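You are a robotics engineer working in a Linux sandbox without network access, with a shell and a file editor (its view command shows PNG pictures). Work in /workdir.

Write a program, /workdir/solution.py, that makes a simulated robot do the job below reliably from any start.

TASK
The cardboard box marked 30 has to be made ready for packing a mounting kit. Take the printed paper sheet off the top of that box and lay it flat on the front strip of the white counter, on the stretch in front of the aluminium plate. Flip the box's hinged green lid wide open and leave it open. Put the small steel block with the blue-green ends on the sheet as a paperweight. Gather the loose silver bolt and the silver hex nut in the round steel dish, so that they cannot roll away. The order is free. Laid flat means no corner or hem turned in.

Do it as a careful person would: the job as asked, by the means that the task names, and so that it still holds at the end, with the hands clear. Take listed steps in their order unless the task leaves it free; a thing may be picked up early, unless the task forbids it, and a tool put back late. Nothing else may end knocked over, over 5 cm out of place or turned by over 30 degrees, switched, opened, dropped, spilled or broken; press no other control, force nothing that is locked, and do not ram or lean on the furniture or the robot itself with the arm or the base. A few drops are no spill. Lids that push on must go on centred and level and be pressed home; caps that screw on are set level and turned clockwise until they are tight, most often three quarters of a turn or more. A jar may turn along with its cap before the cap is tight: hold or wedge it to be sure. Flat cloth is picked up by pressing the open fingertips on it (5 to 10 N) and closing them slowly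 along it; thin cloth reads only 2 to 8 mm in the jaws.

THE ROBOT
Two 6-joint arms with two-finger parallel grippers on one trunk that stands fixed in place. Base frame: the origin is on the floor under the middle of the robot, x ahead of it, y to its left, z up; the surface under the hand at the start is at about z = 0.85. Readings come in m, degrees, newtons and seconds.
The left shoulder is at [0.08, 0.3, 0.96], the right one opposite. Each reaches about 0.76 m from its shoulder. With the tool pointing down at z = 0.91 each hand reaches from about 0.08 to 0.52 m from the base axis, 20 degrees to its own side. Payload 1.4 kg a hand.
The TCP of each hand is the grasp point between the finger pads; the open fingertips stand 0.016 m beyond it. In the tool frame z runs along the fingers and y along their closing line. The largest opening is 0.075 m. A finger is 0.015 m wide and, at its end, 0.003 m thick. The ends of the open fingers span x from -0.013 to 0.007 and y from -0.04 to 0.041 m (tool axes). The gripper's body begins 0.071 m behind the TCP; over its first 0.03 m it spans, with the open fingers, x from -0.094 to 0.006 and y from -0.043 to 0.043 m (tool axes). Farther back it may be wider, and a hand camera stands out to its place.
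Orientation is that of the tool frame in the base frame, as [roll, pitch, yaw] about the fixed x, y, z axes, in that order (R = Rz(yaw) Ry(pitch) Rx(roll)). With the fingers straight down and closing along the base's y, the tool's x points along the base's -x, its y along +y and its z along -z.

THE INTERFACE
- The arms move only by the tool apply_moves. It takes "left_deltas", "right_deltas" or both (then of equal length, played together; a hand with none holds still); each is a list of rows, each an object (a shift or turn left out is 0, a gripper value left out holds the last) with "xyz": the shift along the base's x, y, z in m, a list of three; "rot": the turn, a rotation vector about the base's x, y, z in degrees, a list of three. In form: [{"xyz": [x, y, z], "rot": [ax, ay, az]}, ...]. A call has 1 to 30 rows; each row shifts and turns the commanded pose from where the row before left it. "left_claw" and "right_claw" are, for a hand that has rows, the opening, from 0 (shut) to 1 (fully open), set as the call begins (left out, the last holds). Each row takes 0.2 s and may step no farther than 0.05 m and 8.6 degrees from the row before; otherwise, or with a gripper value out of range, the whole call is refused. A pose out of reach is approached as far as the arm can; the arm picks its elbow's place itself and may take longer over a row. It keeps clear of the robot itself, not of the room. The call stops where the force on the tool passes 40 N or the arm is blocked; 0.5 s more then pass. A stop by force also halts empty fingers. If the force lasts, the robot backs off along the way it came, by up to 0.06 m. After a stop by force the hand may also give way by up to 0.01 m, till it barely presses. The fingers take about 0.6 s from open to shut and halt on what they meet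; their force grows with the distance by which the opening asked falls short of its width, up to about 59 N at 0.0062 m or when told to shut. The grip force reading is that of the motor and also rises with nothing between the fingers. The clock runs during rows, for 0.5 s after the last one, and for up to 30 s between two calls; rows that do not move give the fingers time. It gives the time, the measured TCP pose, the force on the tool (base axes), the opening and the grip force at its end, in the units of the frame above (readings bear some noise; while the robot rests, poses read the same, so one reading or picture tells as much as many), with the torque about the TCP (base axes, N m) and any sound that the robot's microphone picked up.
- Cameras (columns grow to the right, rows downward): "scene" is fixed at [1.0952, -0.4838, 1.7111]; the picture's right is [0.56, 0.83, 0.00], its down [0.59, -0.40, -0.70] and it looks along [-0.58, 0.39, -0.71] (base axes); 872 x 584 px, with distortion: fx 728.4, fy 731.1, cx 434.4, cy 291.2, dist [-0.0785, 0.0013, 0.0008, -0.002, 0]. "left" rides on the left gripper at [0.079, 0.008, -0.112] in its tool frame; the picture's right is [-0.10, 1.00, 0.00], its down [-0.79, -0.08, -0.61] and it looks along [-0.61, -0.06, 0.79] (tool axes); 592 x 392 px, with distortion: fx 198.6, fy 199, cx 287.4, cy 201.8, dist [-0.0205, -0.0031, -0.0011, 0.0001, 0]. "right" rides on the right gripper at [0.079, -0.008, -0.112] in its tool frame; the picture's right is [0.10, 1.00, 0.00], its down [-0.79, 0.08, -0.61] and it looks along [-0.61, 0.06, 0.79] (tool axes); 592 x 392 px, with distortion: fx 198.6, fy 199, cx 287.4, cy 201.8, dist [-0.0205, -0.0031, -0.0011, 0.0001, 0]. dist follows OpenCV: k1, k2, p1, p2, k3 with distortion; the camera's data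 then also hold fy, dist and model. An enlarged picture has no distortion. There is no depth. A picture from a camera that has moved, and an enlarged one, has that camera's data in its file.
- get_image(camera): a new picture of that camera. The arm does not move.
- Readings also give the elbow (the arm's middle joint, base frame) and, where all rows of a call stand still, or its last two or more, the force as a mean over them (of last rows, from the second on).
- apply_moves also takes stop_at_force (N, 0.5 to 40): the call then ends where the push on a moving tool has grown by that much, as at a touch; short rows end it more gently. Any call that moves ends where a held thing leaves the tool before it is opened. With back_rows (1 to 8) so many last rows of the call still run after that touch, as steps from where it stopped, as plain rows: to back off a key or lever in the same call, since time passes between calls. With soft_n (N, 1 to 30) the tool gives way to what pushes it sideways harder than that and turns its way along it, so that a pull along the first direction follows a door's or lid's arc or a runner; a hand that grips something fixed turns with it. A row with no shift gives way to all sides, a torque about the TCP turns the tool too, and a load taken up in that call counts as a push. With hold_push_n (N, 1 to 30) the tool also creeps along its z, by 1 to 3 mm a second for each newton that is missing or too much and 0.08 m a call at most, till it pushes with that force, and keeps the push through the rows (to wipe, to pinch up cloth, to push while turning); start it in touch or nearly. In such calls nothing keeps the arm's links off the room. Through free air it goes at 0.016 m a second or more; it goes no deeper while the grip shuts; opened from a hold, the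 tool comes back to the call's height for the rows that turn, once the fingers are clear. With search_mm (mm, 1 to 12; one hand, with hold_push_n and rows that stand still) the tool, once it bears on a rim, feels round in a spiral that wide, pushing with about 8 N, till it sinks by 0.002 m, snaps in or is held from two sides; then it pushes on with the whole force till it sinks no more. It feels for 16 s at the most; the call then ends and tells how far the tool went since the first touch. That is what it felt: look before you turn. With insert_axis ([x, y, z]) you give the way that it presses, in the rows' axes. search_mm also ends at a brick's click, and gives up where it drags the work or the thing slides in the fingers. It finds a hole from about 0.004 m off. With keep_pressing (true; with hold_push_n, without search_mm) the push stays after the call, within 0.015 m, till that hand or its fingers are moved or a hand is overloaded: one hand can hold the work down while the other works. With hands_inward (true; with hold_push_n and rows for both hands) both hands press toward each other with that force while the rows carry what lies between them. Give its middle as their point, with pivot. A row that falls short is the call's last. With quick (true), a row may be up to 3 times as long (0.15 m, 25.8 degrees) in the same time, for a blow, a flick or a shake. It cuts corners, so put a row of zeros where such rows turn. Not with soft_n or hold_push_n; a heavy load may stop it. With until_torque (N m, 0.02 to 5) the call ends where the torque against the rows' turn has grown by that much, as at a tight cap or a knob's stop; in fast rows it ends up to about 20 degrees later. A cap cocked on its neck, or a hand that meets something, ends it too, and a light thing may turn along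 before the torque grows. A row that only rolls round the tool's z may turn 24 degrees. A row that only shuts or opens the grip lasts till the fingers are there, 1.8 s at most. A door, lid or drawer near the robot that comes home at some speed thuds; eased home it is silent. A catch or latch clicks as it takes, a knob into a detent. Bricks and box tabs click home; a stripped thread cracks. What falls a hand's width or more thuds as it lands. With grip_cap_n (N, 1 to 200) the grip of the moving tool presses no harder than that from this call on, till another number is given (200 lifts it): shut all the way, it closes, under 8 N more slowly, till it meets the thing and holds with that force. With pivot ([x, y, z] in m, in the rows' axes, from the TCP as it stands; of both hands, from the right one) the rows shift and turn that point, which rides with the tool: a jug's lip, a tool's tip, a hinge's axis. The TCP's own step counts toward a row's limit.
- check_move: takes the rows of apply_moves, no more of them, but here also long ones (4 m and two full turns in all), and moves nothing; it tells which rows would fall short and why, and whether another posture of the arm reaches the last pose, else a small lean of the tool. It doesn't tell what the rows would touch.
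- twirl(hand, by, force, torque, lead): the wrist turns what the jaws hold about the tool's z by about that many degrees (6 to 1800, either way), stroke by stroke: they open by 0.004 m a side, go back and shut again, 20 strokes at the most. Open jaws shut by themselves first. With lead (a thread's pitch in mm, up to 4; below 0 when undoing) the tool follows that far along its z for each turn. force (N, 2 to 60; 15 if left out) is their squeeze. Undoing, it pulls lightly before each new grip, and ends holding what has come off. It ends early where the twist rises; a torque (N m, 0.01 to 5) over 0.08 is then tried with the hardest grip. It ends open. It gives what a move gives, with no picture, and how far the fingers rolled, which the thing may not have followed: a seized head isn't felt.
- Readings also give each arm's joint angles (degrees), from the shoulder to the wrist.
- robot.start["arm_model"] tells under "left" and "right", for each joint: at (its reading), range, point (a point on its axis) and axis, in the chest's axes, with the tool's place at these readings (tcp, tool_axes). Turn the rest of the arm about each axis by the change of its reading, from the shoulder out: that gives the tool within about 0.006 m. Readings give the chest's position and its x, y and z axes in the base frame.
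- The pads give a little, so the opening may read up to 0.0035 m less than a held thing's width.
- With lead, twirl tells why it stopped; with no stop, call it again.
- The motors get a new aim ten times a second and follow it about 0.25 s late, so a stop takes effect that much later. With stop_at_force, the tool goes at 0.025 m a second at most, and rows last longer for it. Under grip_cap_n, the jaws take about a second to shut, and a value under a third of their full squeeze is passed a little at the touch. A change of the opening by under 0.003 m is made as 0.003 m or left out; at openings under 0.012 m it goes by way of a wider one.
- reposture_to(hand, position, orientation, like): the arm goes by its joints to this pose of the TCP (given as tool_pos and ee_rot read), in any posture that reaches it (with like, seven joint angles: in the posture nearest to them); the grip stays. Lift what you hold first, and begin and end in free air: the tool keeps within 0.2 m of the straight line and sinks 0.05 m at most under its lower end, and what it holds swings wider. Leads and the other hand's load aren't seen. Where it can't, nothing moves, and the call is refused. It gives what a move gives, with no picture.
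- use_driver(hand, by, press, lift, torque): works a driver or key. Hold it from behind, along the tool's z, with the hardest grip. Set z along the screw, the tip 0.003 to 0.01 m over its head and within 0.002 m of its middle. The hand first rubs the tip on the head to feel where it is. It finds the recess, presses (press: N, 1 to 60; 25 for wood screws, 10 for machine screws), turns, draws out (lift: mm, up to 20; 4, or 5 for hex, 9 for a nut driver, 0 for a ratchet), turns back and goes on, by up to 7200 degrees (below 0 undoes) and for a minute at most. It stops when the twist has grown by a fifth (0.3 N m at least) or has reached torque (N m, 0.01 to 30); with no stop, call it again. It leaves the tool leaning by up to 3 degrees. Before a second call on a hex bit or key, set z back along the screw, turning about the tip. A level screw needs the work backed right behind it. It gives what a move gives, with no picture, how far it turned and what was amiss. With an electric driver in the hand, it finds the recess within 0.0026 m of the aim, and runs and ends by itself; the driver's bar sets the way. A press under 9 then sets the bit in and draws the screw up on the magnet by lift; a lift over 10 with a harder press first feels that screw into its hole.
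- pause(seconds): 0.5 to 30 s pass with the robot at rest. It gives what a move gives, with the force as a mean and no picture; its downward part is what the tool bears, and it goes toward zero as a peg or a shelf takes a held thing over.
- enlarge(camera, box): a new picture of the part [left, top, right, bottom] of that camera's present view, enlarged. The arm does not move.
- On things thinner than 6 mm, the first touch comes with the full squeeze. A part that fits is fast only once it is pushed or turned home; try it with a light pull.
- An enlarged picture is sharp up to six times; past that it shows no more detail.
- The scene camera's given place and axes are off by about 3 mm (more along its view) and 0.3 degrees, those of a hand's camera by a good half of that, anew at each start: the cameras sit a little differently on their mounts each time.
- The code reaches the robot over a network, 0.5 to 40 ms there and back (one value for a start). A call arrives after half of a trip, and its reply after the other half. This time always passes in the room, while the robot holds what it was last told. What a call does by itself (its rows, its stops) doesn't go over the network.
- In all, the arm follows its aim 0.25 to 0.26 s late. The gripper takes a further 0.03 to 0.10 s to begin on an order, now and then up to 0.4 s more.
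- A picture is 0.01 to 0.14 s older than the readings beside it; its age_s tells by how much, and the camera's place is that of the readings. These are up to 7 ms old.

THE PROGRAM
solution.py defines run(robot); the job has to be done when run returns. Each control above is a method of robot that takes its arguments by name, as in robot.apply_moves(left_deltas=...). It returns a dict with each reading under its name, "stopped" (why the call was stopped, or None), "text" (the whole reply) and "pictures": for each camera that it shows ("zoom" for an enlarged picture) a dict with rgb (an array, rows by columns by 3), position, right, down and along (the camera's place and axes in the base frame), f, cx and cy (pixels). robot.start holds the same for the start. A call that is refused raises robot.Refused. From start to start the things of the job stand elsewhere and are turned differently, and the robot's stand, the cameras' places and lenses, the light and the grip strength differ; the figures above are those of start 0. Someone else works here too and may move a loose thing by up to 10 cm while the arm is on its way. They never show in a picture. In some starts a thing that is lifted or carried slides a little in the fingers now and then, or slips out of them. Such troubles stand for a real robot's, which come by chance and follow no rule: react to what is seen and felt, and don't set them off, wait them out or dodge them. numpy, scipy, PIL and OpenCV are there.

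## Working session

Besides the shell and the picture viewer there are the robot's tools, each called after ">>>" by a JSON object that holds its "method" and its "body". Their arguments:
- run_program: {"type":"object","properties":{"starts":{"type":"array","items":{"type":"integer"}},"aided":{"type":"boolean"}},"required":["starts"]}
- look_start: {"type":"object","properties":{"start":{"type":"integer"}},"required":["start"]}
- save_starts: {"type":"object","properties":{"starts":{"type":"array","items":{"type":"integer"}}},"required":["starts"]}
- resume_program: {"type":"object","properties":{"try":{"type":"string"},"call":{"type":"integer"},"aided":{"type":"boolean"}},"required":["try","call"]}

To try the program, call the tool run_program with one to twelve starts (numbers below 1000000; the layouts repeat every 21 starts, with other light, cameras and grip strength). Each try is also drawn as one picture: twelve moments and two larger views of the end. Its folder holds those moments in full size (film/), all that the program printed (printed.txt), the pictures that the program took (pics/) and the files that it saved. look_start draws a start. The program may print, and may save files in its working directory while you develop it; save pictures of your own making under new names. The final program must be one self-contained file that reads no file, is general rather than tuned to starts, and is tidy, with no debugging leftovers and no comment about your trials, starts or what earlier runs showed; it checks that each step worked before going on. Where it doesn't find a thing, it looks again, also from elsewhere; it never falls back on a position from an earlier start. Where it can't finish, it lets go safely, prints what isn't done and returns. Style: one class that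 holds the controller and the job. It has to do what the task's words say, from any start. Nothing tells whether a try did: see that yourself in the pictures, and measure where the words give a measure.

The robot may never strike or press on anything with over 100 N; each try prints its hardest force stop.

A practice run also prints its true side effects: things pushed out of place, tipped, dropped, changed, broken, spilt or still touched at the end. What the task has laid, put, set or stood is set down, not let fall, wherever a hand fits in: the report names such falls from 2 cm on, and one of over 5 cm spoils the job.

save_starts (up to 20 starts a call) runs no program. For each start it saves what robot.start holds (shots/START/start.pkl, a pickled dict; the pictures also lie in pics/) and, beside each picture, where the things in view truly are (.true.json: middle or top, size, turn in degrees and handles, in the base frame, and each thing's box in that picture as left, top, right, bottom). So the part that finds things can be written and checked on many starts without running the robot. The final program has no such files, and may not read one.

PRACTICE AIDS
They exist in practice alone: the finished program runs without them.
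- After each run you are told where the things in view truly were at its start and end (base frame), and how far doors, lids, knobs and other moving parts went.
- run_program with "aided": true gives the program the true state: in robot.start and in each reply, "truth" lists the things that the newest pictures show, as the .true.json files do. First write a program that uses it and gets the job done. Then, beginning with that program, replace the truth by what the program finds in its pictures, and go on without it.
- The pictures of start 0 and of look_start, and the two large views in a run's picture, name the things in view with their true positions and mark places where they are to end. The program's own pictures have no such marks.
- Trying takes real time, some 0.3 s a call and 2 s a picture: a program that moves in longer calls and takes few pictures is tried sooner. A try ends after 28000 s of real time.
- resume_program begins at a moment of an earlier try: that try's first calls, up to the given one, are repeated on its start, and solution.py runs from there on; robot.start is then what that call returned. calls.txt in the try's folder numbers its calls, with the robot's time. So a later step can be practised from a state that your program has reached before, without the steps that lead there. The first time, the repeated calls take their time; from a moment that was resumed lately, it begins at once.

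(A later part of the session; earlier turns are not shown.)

View /workdir/tmp/m0.png

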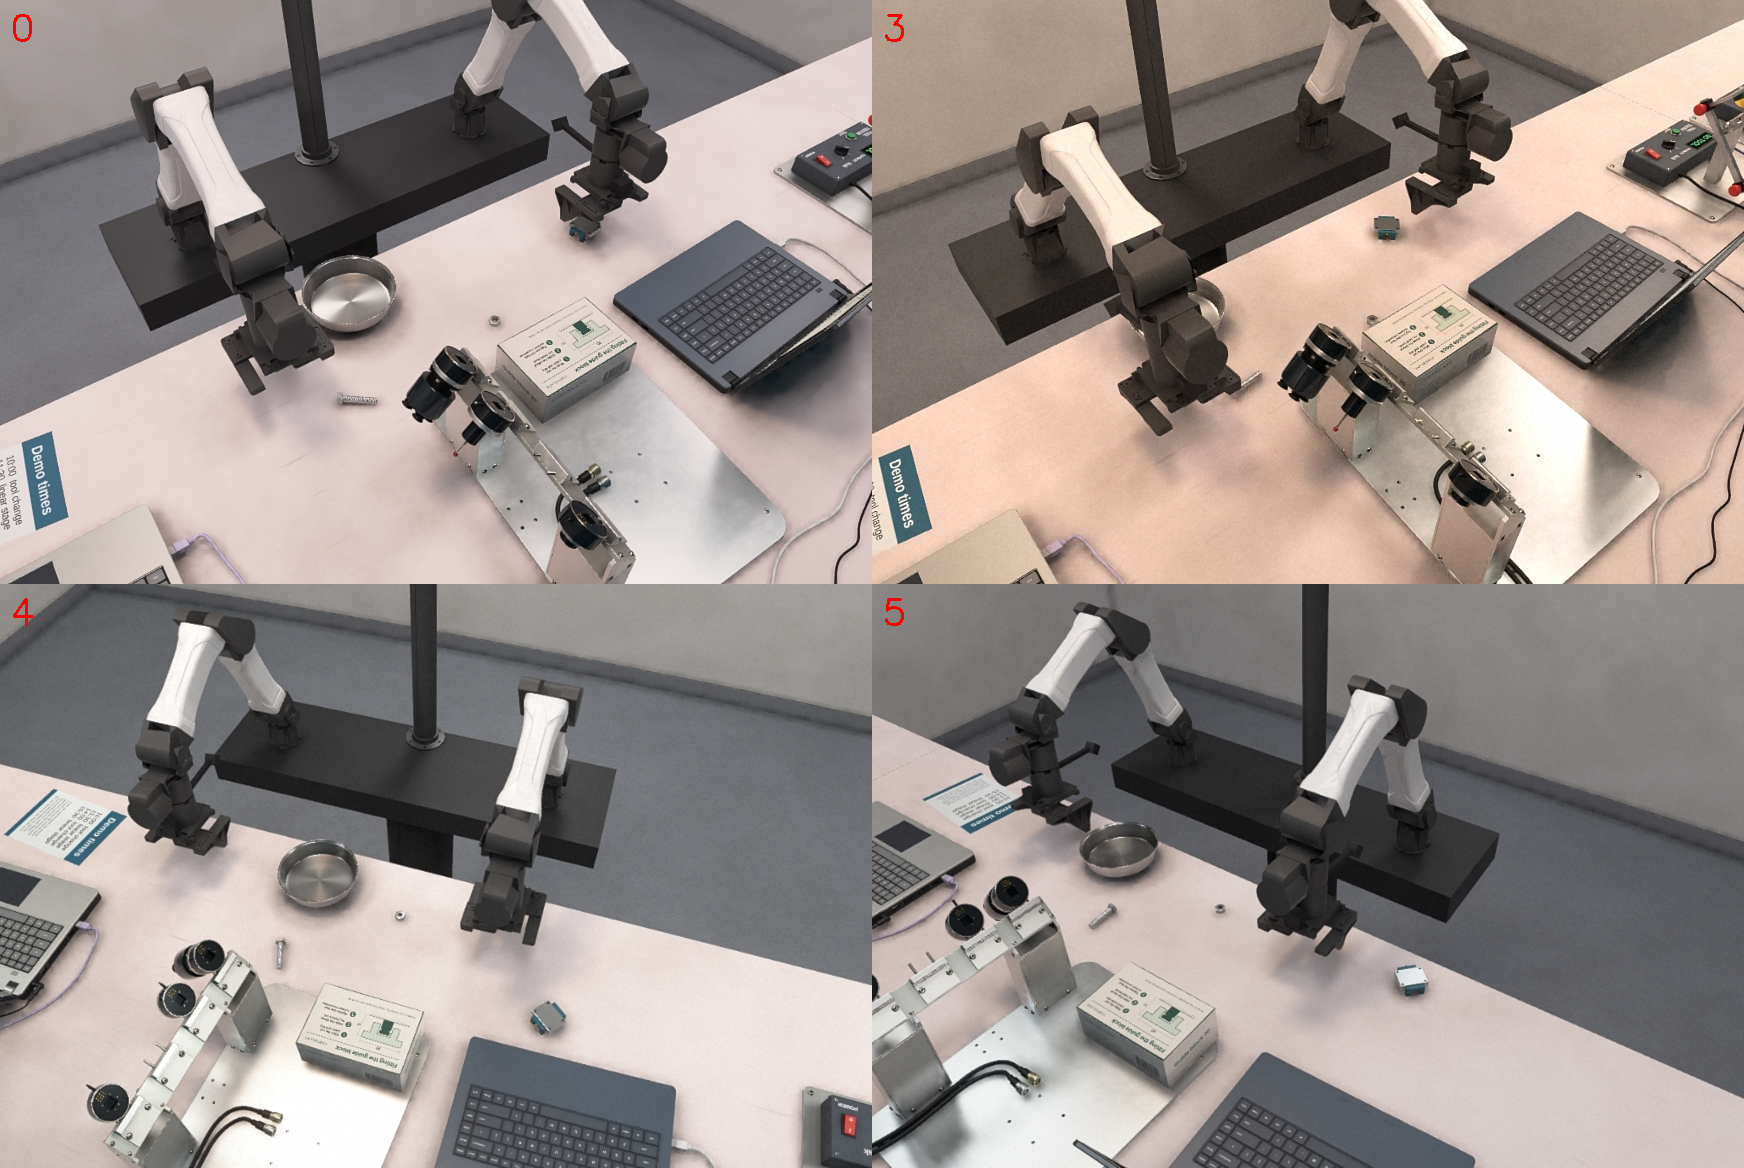

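View /workdir/tmp/m1.png

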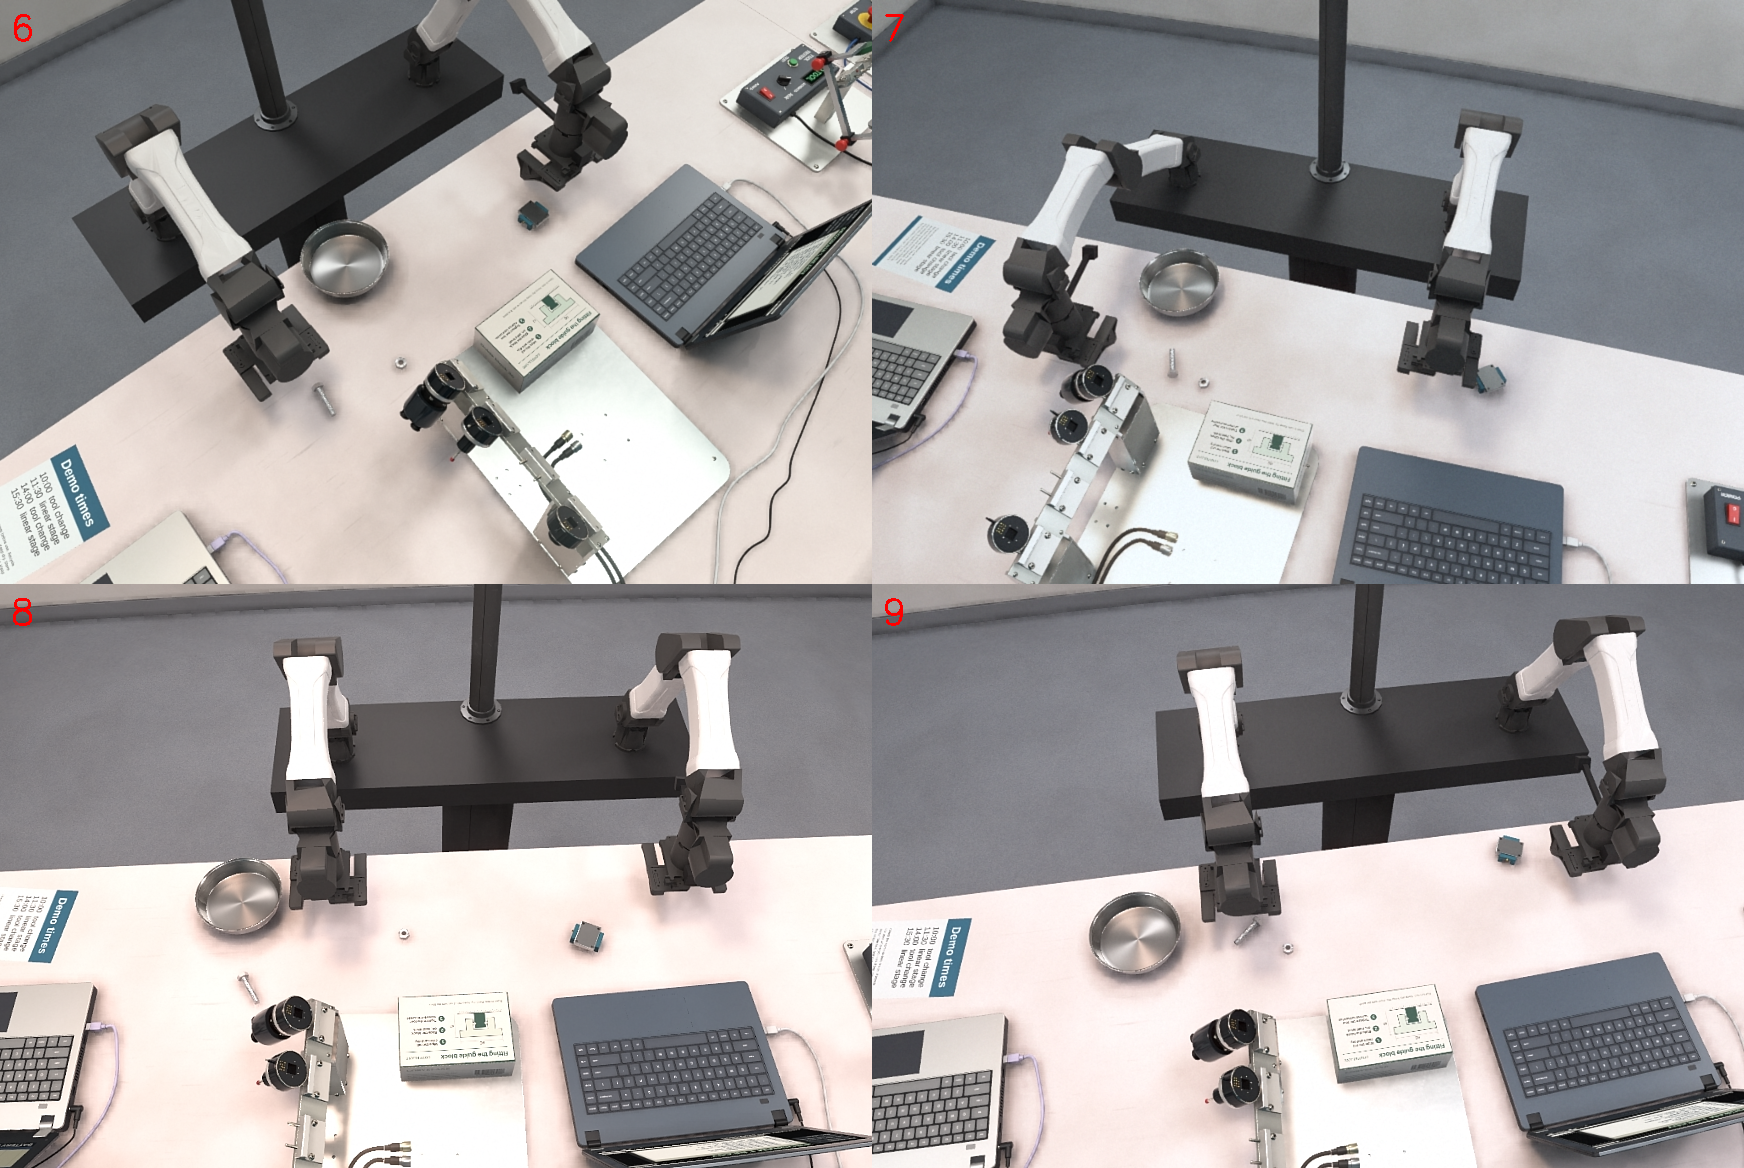

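View /workdir/tmp/m2.png

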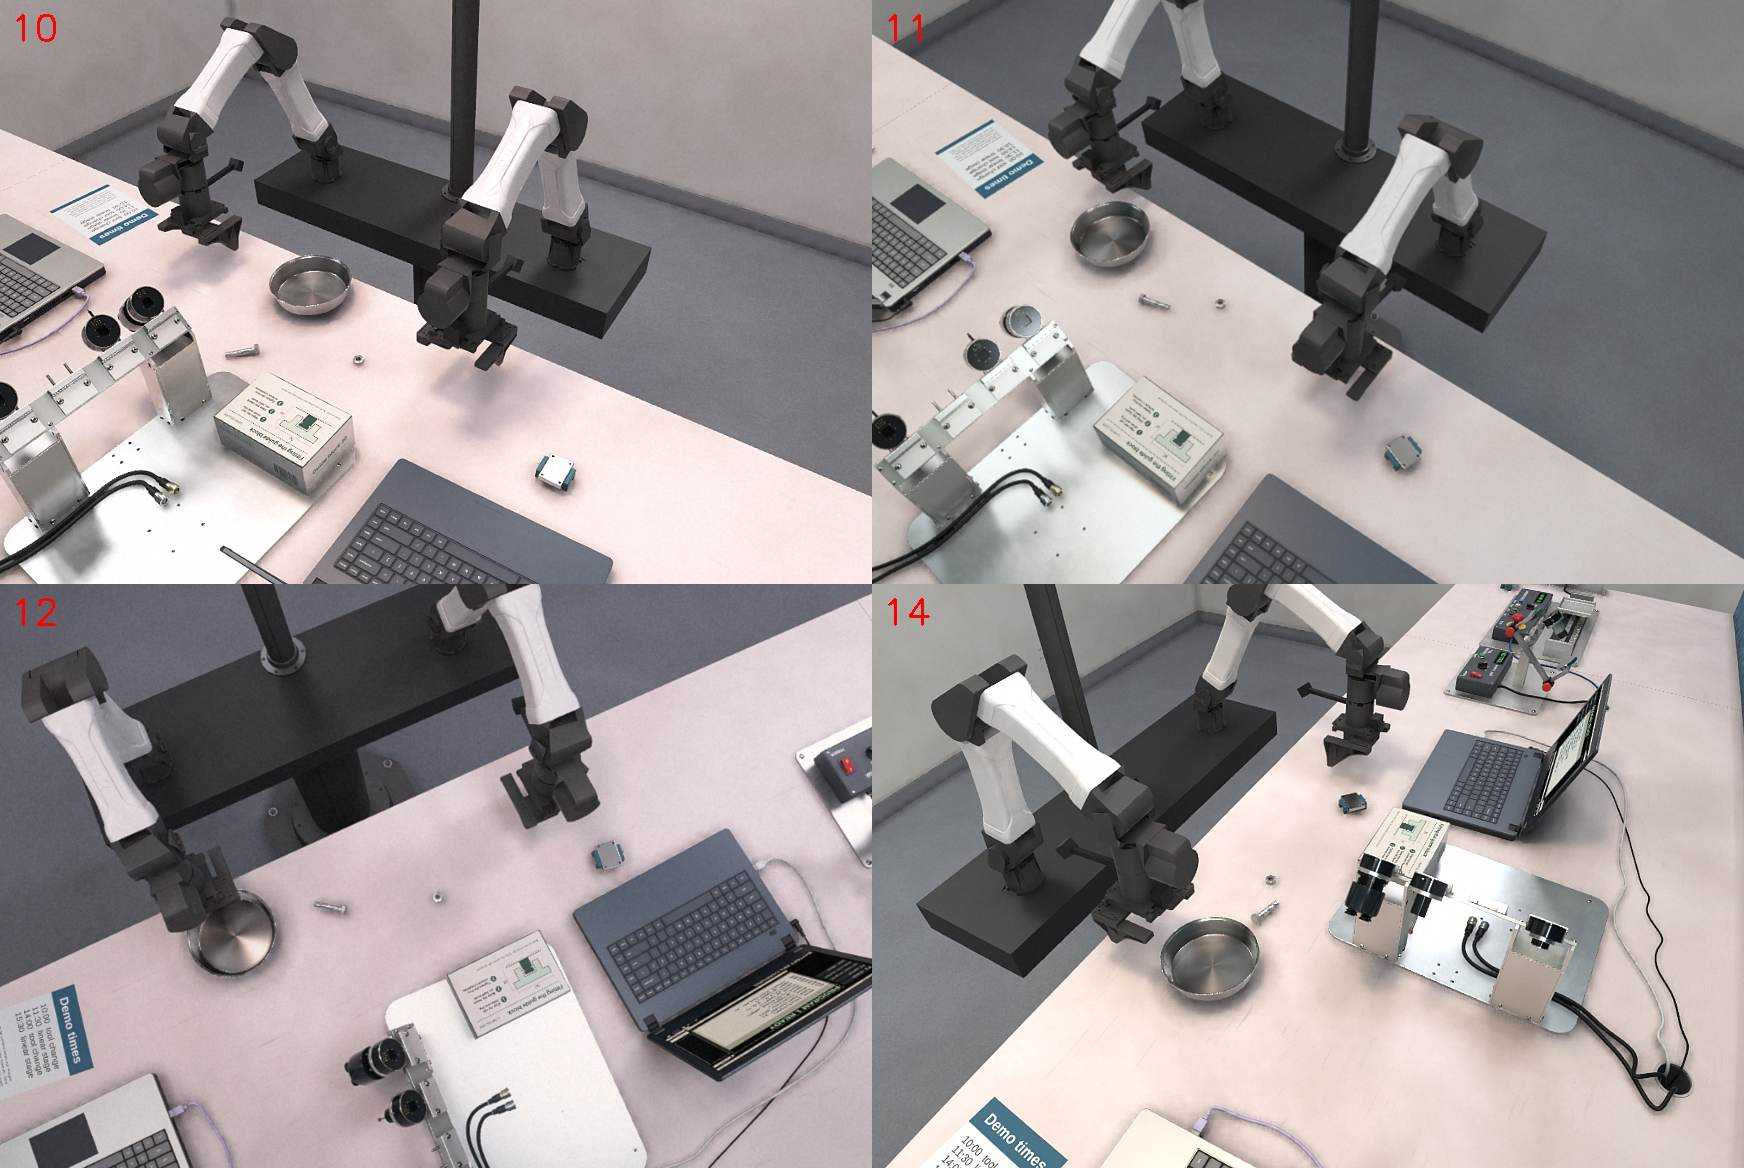

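View /workdir/tmp/m3.png

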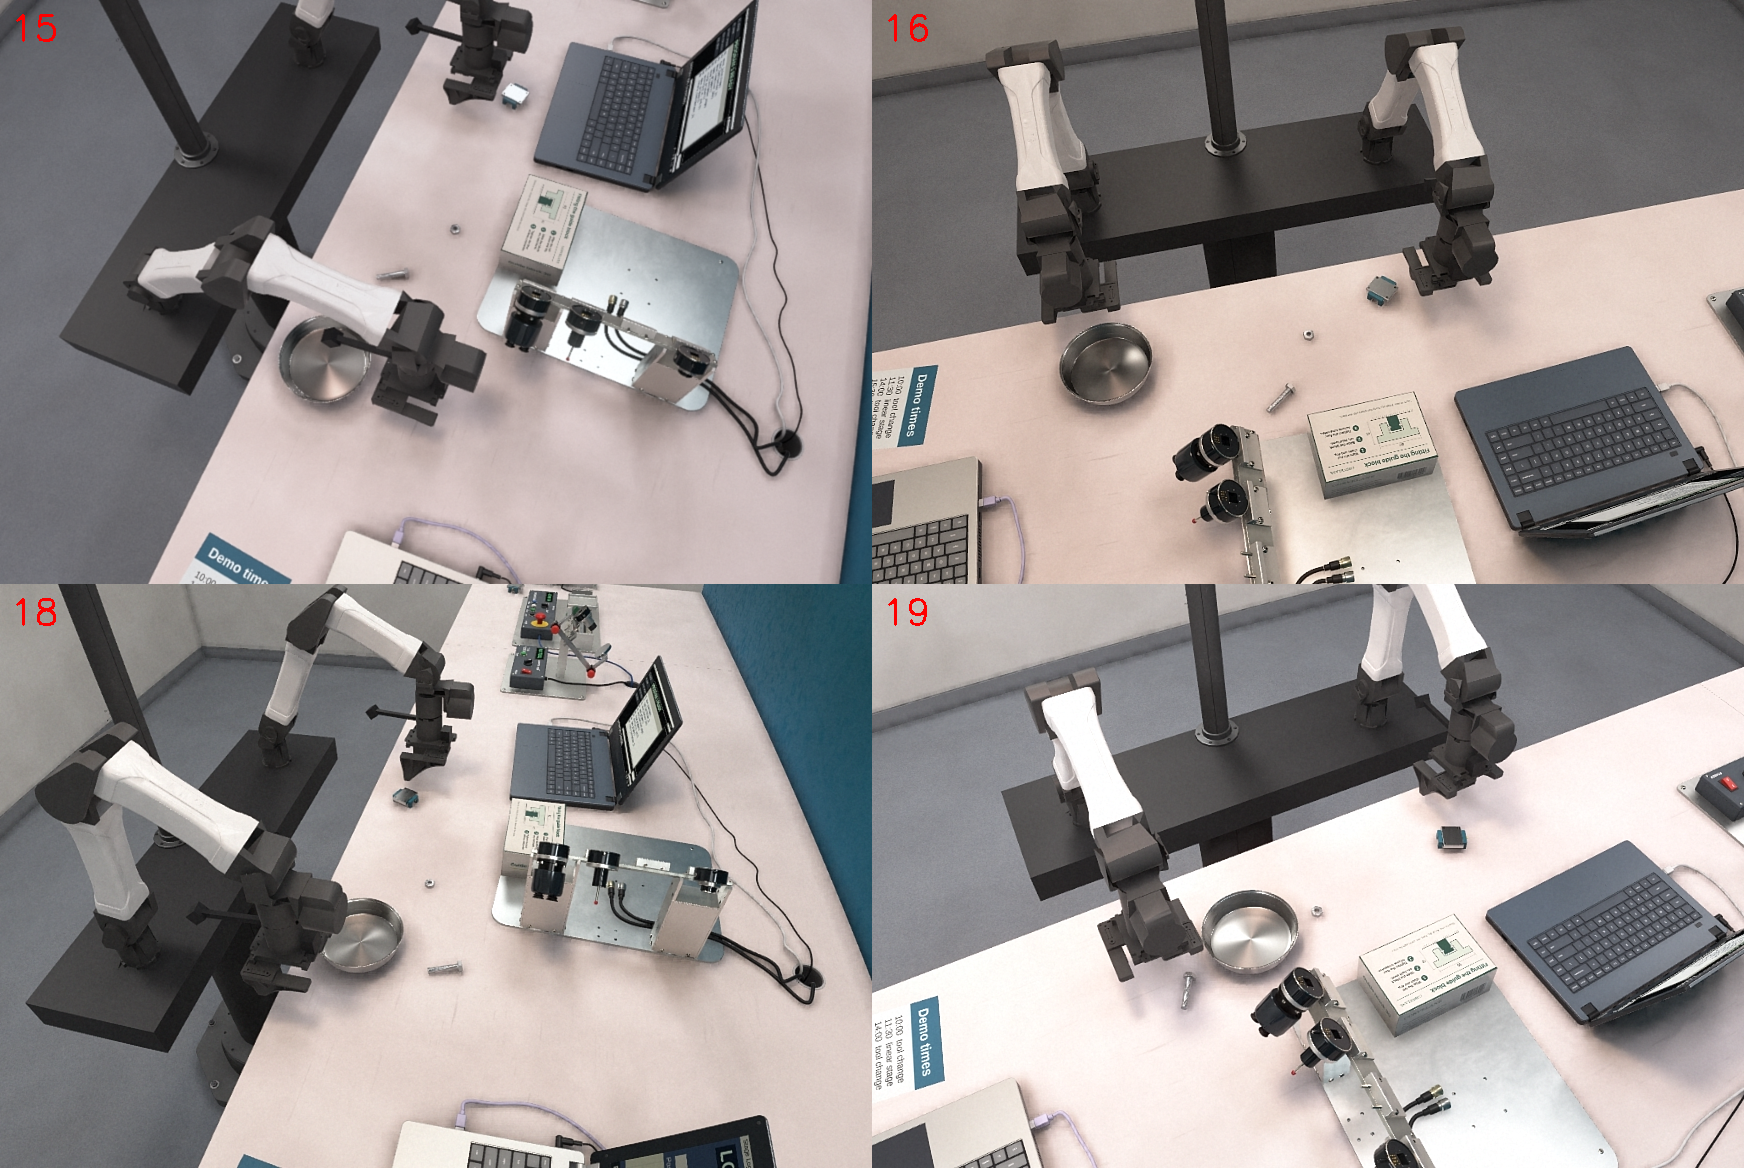

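```bash
cd /workdir; cat > solution.py <<'EOF'
import numpy as np, time, os, sys
from scipy.spatial.transform import Rotation as Rot
def run(robot):
    print(os.getcwd(), sys.version, os.listdir('.'))
    print([k for k in dir(robot) if not k.startswith('_')])
    print(robot.start.keys())
    r = robot.enlarge(camera='scene', box=[480,280,660,430]); print(r['text']); print({k:(v if k!='rgb' else v.shape) for k,v in r['pictures']['zoom'].items()})
    r = robot.apply_moves(left_deltas=[{'xyz':[0,0,0.03]}]*4, right_deltas=[{'xyz':[0,0,0.03]}]*4); print(r['text']); print(r.keys(), r['pictures'].keys())
    r = robot.apply_moves(left_deltas=[{'xyz':[0,0,0]}]*2); print(r['text'])
    r = robot.apply_moves(left_deltas=[{'xyz':[0,0,0]}]*2); print(r['text'])
    r = robot.check_move(left_deltas=[{'xyz':[0.3,-0.2,0]}]); print(r['text']); print(r)
    r = robot.apply_moves(left_deltas=[{'xyz':[0.01,-0.02,0],'rot':[0,-4,0]}]*10); print(r['text'])
    r = robot.get_image(camera='left'); print(r['text']); print(r.keys())
    r = robot.apply_moves(left_deltas=[{'xyz':[0.004,0,-0.009],'rot':[0,-3,0]}]*10); print(r['text'])
    r = robot.get_image(camera='left')
    r = robot.enlarge(camera='left', box=[150,100,450,300]); print(r['text']); print({k:(v if k!='rgb' else v.shape) for k,v in r['pictures']['zoom'].items()})
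    r = robot.get_image(camera='scene')
    r = robot.apply_moves(left_deltas=[{}]*4, left_claw=0); print(r['text'])
    r = robot.get_image(camera='left')
    print(r.get('truth'))
EOF
```

```text
(no output)
```

>>> {"method": "run_program", "body": {"starts": [0], "aided": true}}

```text
start 0: the program ran to its end; ended at 10 s after 13 calls; force stops 0; side effects: none; picture: runs/002_start0/film.png
truly, at the start (base frame, m): printed paper sheet middle [0.645, 0.045, 0.918], its own corners [[0.591, 0.128, 0.918], [0.592, -0.037, 0.92], [0.699, -0.037, 0.918], [0.698, 0.128, 0.919]], 100% lying open; counter front strip top [0.405, 0.07, 0.85], turned -90.0 degrees; white cardboard box lid middle [0.641, 0.045, 0.916], turned to -0.0 degrees (shut 0.0, open 165.0); small sample block middle [0.428, 0.288, 0.859], turned -81.0 degrees; bolt middle [0.521, -0.231, 0.859], turned 53.0 degrees; parts dish top [0.351, -0.146, 0.864], turned -12.0 degrees; nut middle [0.509, 0.024, 0.854], turned 159.0 degrees; steel parts dish middle [0.351, -0.146, 0.871], turned -12.0 degrees; dark laptop ctrl key middle [0.668, 0.31, 0.868], slid to -0.0 (shut 0.0, open 0.002); dark laptop alt key middle [0.668, 0.327, 0.868], slid to -0.0 (shut 0.0, open 0.002); dark laptop left key middle [0.669, 0.292, 0.868], slid to -0.0 (shut 0.0, open 0.002); dark laptop up key middle [0.67, 0.274, 0.868], slid to -0.0 (shut 0.0, open 0.002); dark laptop down key middle [0.67, 0.256, 0.868], slid to -0.0 (shut 0.0, open 0.002); dark laptop right key middle [0.671, 0.238, 0.868], slid to -0.0 (shut 0.0, open 0.002); dark laptop space key middle [0.665, 0.388, 0.868], slid to -0.0 (shut 0.0, open 0.002); dark laptop slash key middle [0.687, 0.306, 0.868], slid to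 -0.0 (shut 0.0, open 0.002)
truly, at the end (base frame, m): printed paper sheet middle [0.645, 0.045, 0.918], its own corners [[0.591, 0.128, 0.918], [0.592, -0.037, 0.92], [0.699, -0.037, 0.918], [0.698, 0.128, 0.919]], 100% lying open; counter front strip top [0.405, 0.07, 0.85], turned -90.0 degrees; white cardboard box lid middle [0.641, 0.045, 0.916], turned to -0.0 degrees (shut 0.0, open 165.0); small sample block middle [0.428, 0.288, 0.859], turned -81.0 degrees; bolt middle [0.521, -0.231, 0.859], turned 53.0 degrees; parts dish top [0.351, -0.146, 0.864], turned -12.0 degrees; nut middle [0.509, 0.024, 0.854], turned 159.0 degrees; white cardboard box middle [0.646, 0.045, 0.886], turned -90.0 degrees; dark laptop right key middle [0.671, 0.238, 0.868], slid to -0.0 (shut 0.0, open 0.002); dark laptop down key middle [0.67, 0.256, 0.868], slid to -0.0 (shut 0.0, open 0.002); dark laptop end key middle [0.69, 0.239, 0.868], slid to -0.0 (shut 0.0, open 0.002); steel parts dish middle [0.351, -0.146, 0.871], turned -12.0 degrees; dark laptop up key middle [0.67, 0.274, 0.868], slid to -0.0 (shut 0.0, open 0.002); dark laptop pgdn key middle [0.708, 0.239, 0.868], slid to -0.0 (shut 0.0, open 0.002); dark laptop shift key middle [0.688, 0.272, 0.868], slid to -0.0 (shut 0.0, open 0.002); dark laptop left key middle [0.669, 0.292, 0.868], slid to -0.0 (shut 0.0, open 0.002)
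truly, parts that move: white cardboard box lid turns from 0 (shut) to 165 (open) degrees: -0 at the start, -0 to -0 on the way, -0 at the end; dark laptop ctrl key slides from 0 (shut) to 2 (open) mm: -0 at the start, -0 to -0 on the way, -0 at the end; dark laptop alt key slides from 0 (shut) to 2 (open) mm: -0 at the start, -0 to -0 on the way, -0 at the end; dark laptop left key slides from 0 (shut) to 2 (open) mm: -0 at the start, -0 to -0 on the way, -0 at the end; dark laptop up key slides from 0 (shut) to 2 (open) mm: -0 at the start, -0 to -0 on the way, -0 at the end; dark laptop down key slides from 0 (shut) to 2 (open) mm: -0 at the start, -0 to -0 on the way, -0 at the end; dark laptop right key slides from 0 (shut) to 2 (open) mm: -0 at the start, -0 to -0 on the way, -0 at the end; dark laptop space key slides from 0 (shut) to 2 (open) mm: -0 at the start, -0 to -0 on the way, -0 at the end
, -0.037, 0.918], [0.698, 0.128, 0.919]], 'lies_open': 1.0}, {'name': 'counter front strip', 'top': [0.405, 0.07, 0.85], 'size': [1.12, 0.25], 'yaw': -90.0}, {'name': 'white cardboard box lid', 'centre': [0.641, 0.045, 0.916], 'handles': [[0.592, 0.045, 0.917]], 'moves': 'turns', 'axis': [0.0, 1.0, 0.0], 'pivot': [0.701, 0.046, 0.918], 'now': -0.0, 'shut_open': [0.0, 165.0]}, {'name': 'small sample block', 'centre': [0.428, 0.288, 0.859], 'size': [0.05, 0.047, 0.019], 'yaw': -81.0, 'tilt': 0, 'foot_top_z': [0.85, 0.869]}, {'name': 'bolt', 'centre': [0.521, -0.231, 0.859], 'size': [0.058, 0.02, 0.017], 'yaw': 53.0, 'tilt': 0, 'foot_top_z': [0.85, 0.867]}, {'name': 'parts dish', 'top': [0.351, -0.146, 0.864], 'size': [0.094, 0.094], 'yaw': -12.0}, {'name': 'nut', 'centre': [0.509, 0.024, 0.854], 'size': [0.019, 0.016, 0.008], 'yaw': 159.0, 'tilt': 0, 'foot_top_z': [0.85,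 0.858]}, {'name': 'white cardboard box', 'centre': [0.646, 0.045, 0.886], 'size': [0.168, 0.111, 0.061], 'yaw': -90.0, 'tilt': 0, 'foot_top_z': [0.856, 0.917]}, {'name': 'dark laptop right key', 'centre': [0.671, 0.238, 0.868], 'handles': [[0.671, 0.238, 0.869]], 'moves': 'slides', 'axis': [0.0, 0.0, -1.0], 'now': -0.0, 'shut_open': [0.0, 0.002]}, {'name': 'dark laptop down key', 'centre': [0.67, 0.256, 0.868], 'handles': [[0.67, 0.256, 0.869]], 'moves': 'slides', 'axis': [0.0, 0.0, -1.0], 'now': -0.0, 'shut_open': [0.0, 0.002]}, {'name': 'dark laptop end key', 'centre': [0.69, 0.239, 0.868], 'handles': [[0.69, 0.239, 0.869]], 'moves': 'slides', 'axis': [0.0, 0.0, -1.0], 'now': -0.0, 'shut_open': [0.0, 0.002]}, {'name': 'steel parts dish', 'centre': [0.351, -0.146, 0.871], 'size': [0.15, 0.146, 0.042], 'yaw': -12.0, 'tilt': 0, 'foot_top_z': [0.85, 0.892]}, {'name': 'dark laptop up key', 'centre': [0.67, 0.274, 0.868], 'handles': [[0.67, 0.274, 0.869]], 'moves': 'slides', 'axis': [0.0, 0.0, -1.0], 'now': -0.0, 'shut_open': [0.0, 0.002]}, {'name': 'dark laptop pgdn key', 'centre': [0.708, 0.239, 0.868], 'handles': [[0.708, 0.239, 0.869]], 'moves': 'slides', 'axis': [0.0, 0.0, -1.0], 'now': -0.0, 'shut_open': [0.0, 0.002]}, {'name': 'dark laptop shift key', 'centre': [0.688, 0.272, 0.868], 'handles': [[0.688, 0.272, 0.869]], 'moves': 'slides', 'axis': [0.0, 0.0, -1.0], 'now': -0.0, 'shut_open': [0.0, 0.002]}, {'name': 'dark laptop left key', 'centre': [0.669, 0.292, 0.868], 'handles': [[0.669, 0.292, 0.869]], 'moves': 'slides', 'axis': [0.0, 0.0, -1.0], 'now': -0.0, 'shut_open': [0.0, 0.002]}]
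```

```bash
cd /workdir; ls runs/002_start0 runs/002_start0/*/; cut -c1-600 runs/002_start0/printed.txt | grep -v -E "chest|elbow" | head -150; cat runs/002_start0/calls.txt | cut -c1-200
```

```text
runs/002_start0:
calls.txt
film
film.png
pics
printed.txt
solution.py

runs/002_start0/film/:
00_0s.png
01_0s.png
02_6s.png
03_6s.png
04_6s.png
05_6s.png
06_8s.png
07_8s.png
08_8s.png
09_8s.png
10_10s.png
11_10s.png

runs/002_start0/pics/:
000_left.json
000_left.png
000_right.json
000_right.png
000_scene.json
000_scene.png
001_zoom.json
001_zoom.png
008_left.json
008_left.png
010_left.json
010_left.png
011_zoom.json
011_zoom.png
012_scene.json
012_scene.png
014_left.json
014_left.png
/workdir/runs/002_start0 3.13.15 (main, Aug  5 2026, 12:25:43) [GCC 15.3.0] ['.link', 'solution.py', 'printed.txt', 'pics']
['Refused', 'start']
3.86 times; it has an f, cx and cy of its own
{'position': array([ 1.0952, -0.4838,  1.7111]), 'right': array([0.555 , 0.8318, 0.    ]), 'down': array([ 0.5942, -0.3965, -0.6998]), 'along': array([-0.5821,  0.3884, -0.7143]), 'f': 2811.3, 'cx': -93.2, 'cy': 43.7, 'age_s': 0.042, 'rgb': (583, 872, 3)}
clock: 1.4
left_tool_pos: [0.3963, 0.3, 1.0027]
left_ee_rot: [179.6, -0.1, 179.5]
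left_contact_force: [-4.4, 0.5, -2.3]
left_torque: [0.01, -0.06, -0.04]
left_opening: 0.075
left_finger_force: 0.1
left_joint angles: [0.2, 25.1, 0.0, 68.7, 86.3, 90.4, -0.3]
right_tool_pos: [0.3961, -0.3018, 1.0023]
right_ee_rot: [-179.8, -0.1, -180.0]
right_contact_force: [-5.0, -0.5, -3.7]
right_torque: [0.01, -0.06, 0.02]
right_opening: 0.075
right_finger_force: 0.0
right_joint angles: [-0.2, 25.2, 0.0, 68.7, 86.3, 90.2, -0.2]
left joints allow a turn about the tool's z of: [120.0, -120.0]
right joints allow a turn about the tool's z of: [120.0, -120.0]
clock: 2.3
left_tool_pos: [0.3964, 0.3, 1.0028]
left_ee_rot: [179.6, 0.0, 179.5]
left_contact_force: [-1.8, 0.6, -1.6]
left_mean force: [-2.57, -0.04, -2.13]
left_torque: [0.0, -0.06, 0.0]
left_opening: 0.075
left_finger_force: 0.1
left_joint angles: [0.2, 25.1, 0.0, 68.7, 86.3, 90.4, -0.3]
right_tool_pos: [0.3962, -0.3019, 1.0024]
right_ee_rot: [-179.8, -0.1, -180.0]
right_contact_force: [-3.2, -0.2, -1.8]
right_mean force: [-2.73, 0.12, -2.22]
right_torque: [-0.01, -0.04, 0.03]
right_opening: 0.075
right_finger_force: 0.1
right_joint angles: [-0.2, 25.1, 0.0, 68.6, 86.3, 90.2, -0.2]
left joints allow a turn about the tool's z of: [120.0, -120.0]
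clock: 3.2
left_tool_pos: [0.3964, 0.3, 1.0028]
left_ee_rot: [179.6, 0.0, 179.5]
left_contact_force: [-2.1, 0.5, -2.8]
left_mean force: [-2.23, -0.11, -1.74]
left_torque: [-0.01, 0.0, -0.05]
left_opening: 0.075
left_finger_force: 0.2
left_joint angles: [0.2, 25.1, 0.0, 68.7, 86.3, 90.4, -0.3]
right_tool_pos: [0.3962, -0.3019, 1.0024]
right_ee_rot: [-179.8, -0.1, -180.0]
right_contact_force: [-2.9, 0.0, -2.7]
right_mean force: [-2.63, 0.27, -1.8]
right_torque: [0.01, 0.0, 0.04]
right_opening: 0.075
right_finger_force: 0.0
right_joint angles: [-0.2, 25.1, 0.0, 68.6, 86.3, 90.2, -0.2]
left joints allow a turn about the tool's z of: [120.0, -120.0]
left hand would fall short: row 1 (row 1: joint 4 at its end (1 is at the shoulder); short by 0.346 m and 0.0 degrees; no clear posture reaches the last pose from here)
{'stopped': None, 'text': 'left hand would fall short: row 1 (row 1: joint 4 at its end (1 is at the shoulder); short by 0.346 m and 0.0 degrees; no clear posture reaches the last pose from here)', 'left hand would fall short': 'row 1 (row 1: joint 4 at its end (1 is at the shoulder); short by 0.346 m and 0.0 degrees; no clear posture reaches the last pose from here)', 'truth': [{'name': 'printed paper sheet', 'centre': [0.645, 0.045, 0.918], 'corners': [[0.699, -0.037, 0.918], [0.698, 0.128, 0.919], [0.591, 0.128, 0.918], [0.592, -0.037, 0.92]], 'top_z': 0.92, 'own_corners': [[0.591, 0.128, 0
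clock: 5.7
left_tool_pos: [0.4969, 0.1018, 1.0106]
left_ee_rot: [179.8, 40.4, 179.5]
left_contact_force: [-2.8, 2.1, 0.3]
left_torque: [0.01, 0.1, -0.11]
left_opening: 0.075
left_finger_force: 0.0
left_joint angles: [28.6, 21.6, 0.0, 77.7, 43.9, 108.0, 22.2]
right_tool_pos: [0.3963, -0.3019, 1.0025]
right_ee_rot: [-179.8, -0.1, -180.0]
right_contact_force: [-3.4, -0.2, -1.6]
right_torque: [-0.01, 0.0, -0.02]
right_opening: 0.075
right_finger_force: 0.0
right_joint angles: [-0.2, 25.1, 0.0, 68.6, 86.3, 90.2, -0.2]
left joints allow a turn about the tool's z of: [140.0, -90.0]
taken
dict_keys(['stopped', 'text', 'taken', 'truth', 'pictures'])
clock: 8.2
left_tool_pos: [0.539, 0.1, 0.9207]
left_ee_rot: [179.8, 70.3, 179.9]
left_contact_force: [-2.3, 2.0, 2.5]
left_torque: [0.04, 0.18, -0.05]
left_opening: 0.075
left_finger_force: 0.0
left_joint angles: [30.7, 23.5, 0.0, 118.3, -29.1, 118.8, 11.3]
right_tool_pos: [0.3964, -0.302, 1.0026]
right_ee_rot: [-179.8, 0.0, -180.0]
right_contact_force: [-2.6, -0.9, -1.9]
right_torque: [-0.01, -0.02, -0.02]
right_opening: 0.075
right_finger_force: 0.1
right_joint angles: [-0.2, 25.1, 0.0, 68.6, 86.3, 90.2, -0.2]
left joints allow a turn about the tool's z of: [130.0, -100.0]
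1.92 times; it has an f, cx and cy of its own
{'position': array([0.4068, 0.1089, 0.885 ]), 'right': array([0.0305, 0.9952, 0.093 ]), 'down': array([-0.3103, -0.0789,  0.9474]), 'along': array([ 0.9501, -0.0577,  0.3063]), 'f': 381.7, 'cx': 270.4, 'cy': 199.1, 'age_s': 0.014, 'rgb': (393, 592, 3)}
clock: 10.0
left_tool_pos: [0.539, 0.1006, 0.9199]
left_ee_rot: [179.6, 70.4, 179.7]
left_contact_force: [0.3, 0.6, 1.1]
left_mean force: [0.15, 0.18, 1.42]
left_torque: [-0.03, 0.06, -0.02]
left_opening: 0.0
left_finger_force: 40.5
left_joint angles: [30.7, 23.6, 0.0, 118.5, -29.7, 118.8, 11.1]
right_tool_pos: [0.3964, -0.3019, 1.0027]
right_ee_rot: [-179.8, 0.0, -180.0]
right_contact_force: [-2.0, 0.4, -2.9]
right_mean force: [-2.47, 0.06, -1.75]
right_torque: [0.03, -0.04, 0.0]
right_opening: 0.075
right_finger_force: 0.0
right_joint angles: [-0.2, 25.1, 0.0, 68.6, 86.3, 90.2, -0.2]
left joints allow a turn about the tool's z of: [130.0, -100.0]
[{'name': 'printed paper sheet', 'centre': [0.645, 0.045, 0.918], 'corners': [[0.699, -0.037, 0.918], [0.698, 0.128, 0.919], [0.591, 0.128, 0.918], [0.592, -0.037, 0.92]], 'top_z': 0.92, 'own_corners': [[0.591, 0.128, 0.918], [0.592, -0.037, 0.92], [0.699, -0.037, 0.918], [0.698, 0.128, 0.919]], 'lies_open': 1.0}, {'name': 'counter front strip', 'top': [0.405, 0.07, 0.85], 'size': [1.12, 0.25], 'yaw': -90.0}, {'name': 'white cardboard box lid', 'centre': [0.641, 0.045, 0.916], 'handles': [[0.592, 0.045, 0.917]], 'moves': 'turns', 'axis': [0.0, 1.0, 0.0], 'pivot': [0.701, 0.046, 0.918], 'now': 
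1 0.0 s enlarge
2 1.4 s apply_moves
3 2.3 s apply_moves
4 3.2 s apply_moves
5 3.2 s check_move
6 5.7 s apply_moves
7 5.7 s get_image
8 8.2 s apply_moves
9 8.2 s get_image
10 8.2 s enlarge
11 8.2 s get_image
12 10.0 s apply_moves
13 10.0 s get_image
```

```bash
cd /workdir; cat > mont.py <<'EOF'
import sys,cv2,numpy as np,os
def mont(files,out,cols=2,w=800,label=True):
    ims=[]
    for f in files:
        im=cv2.imread(f) if isinstance(f,str) else f
        h=int(im.shape[0]*w/im.shape[1]); im=cv2.resize(im,(w,h),interpolation=cv2.INTER_AREA if w<im.shape[1] else cv2.INTER_CUBIC)
        if label and isinstance(f,str): cv2.putText(im,os.path.basename(f)[:-4],(5,18),0,0.55,(0,0,255),1)
        ims.append(im)
    H=max(i.shape[0] for i in ims)
    ims=[np.pad(i,((0,H-i.shape[0]),(0,0),(0,0))) for i in ims]
    while len(ims)%cols: ims.append(np.zeros_like(ims[0]))
    cv2.imwrite(out,np.vstack([np.hstack(ims[k:k+cols]) for k in range(0,len(ims),cols)]))
if __name__=='__main__':
    mont(sys.argv[4:],sys.argv[1],int(sys.argv[2]),int(sys.argv[3]))
EOF
P=runs/002_start0/pics; python3 mont.py tmp/a.png 2 800 $P/001_zoom.png $P/008_left.png $P/010_left.png $P/011_zoom.png $P/012_scene.png $P/014_left.png
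```

```text
(no output)
```

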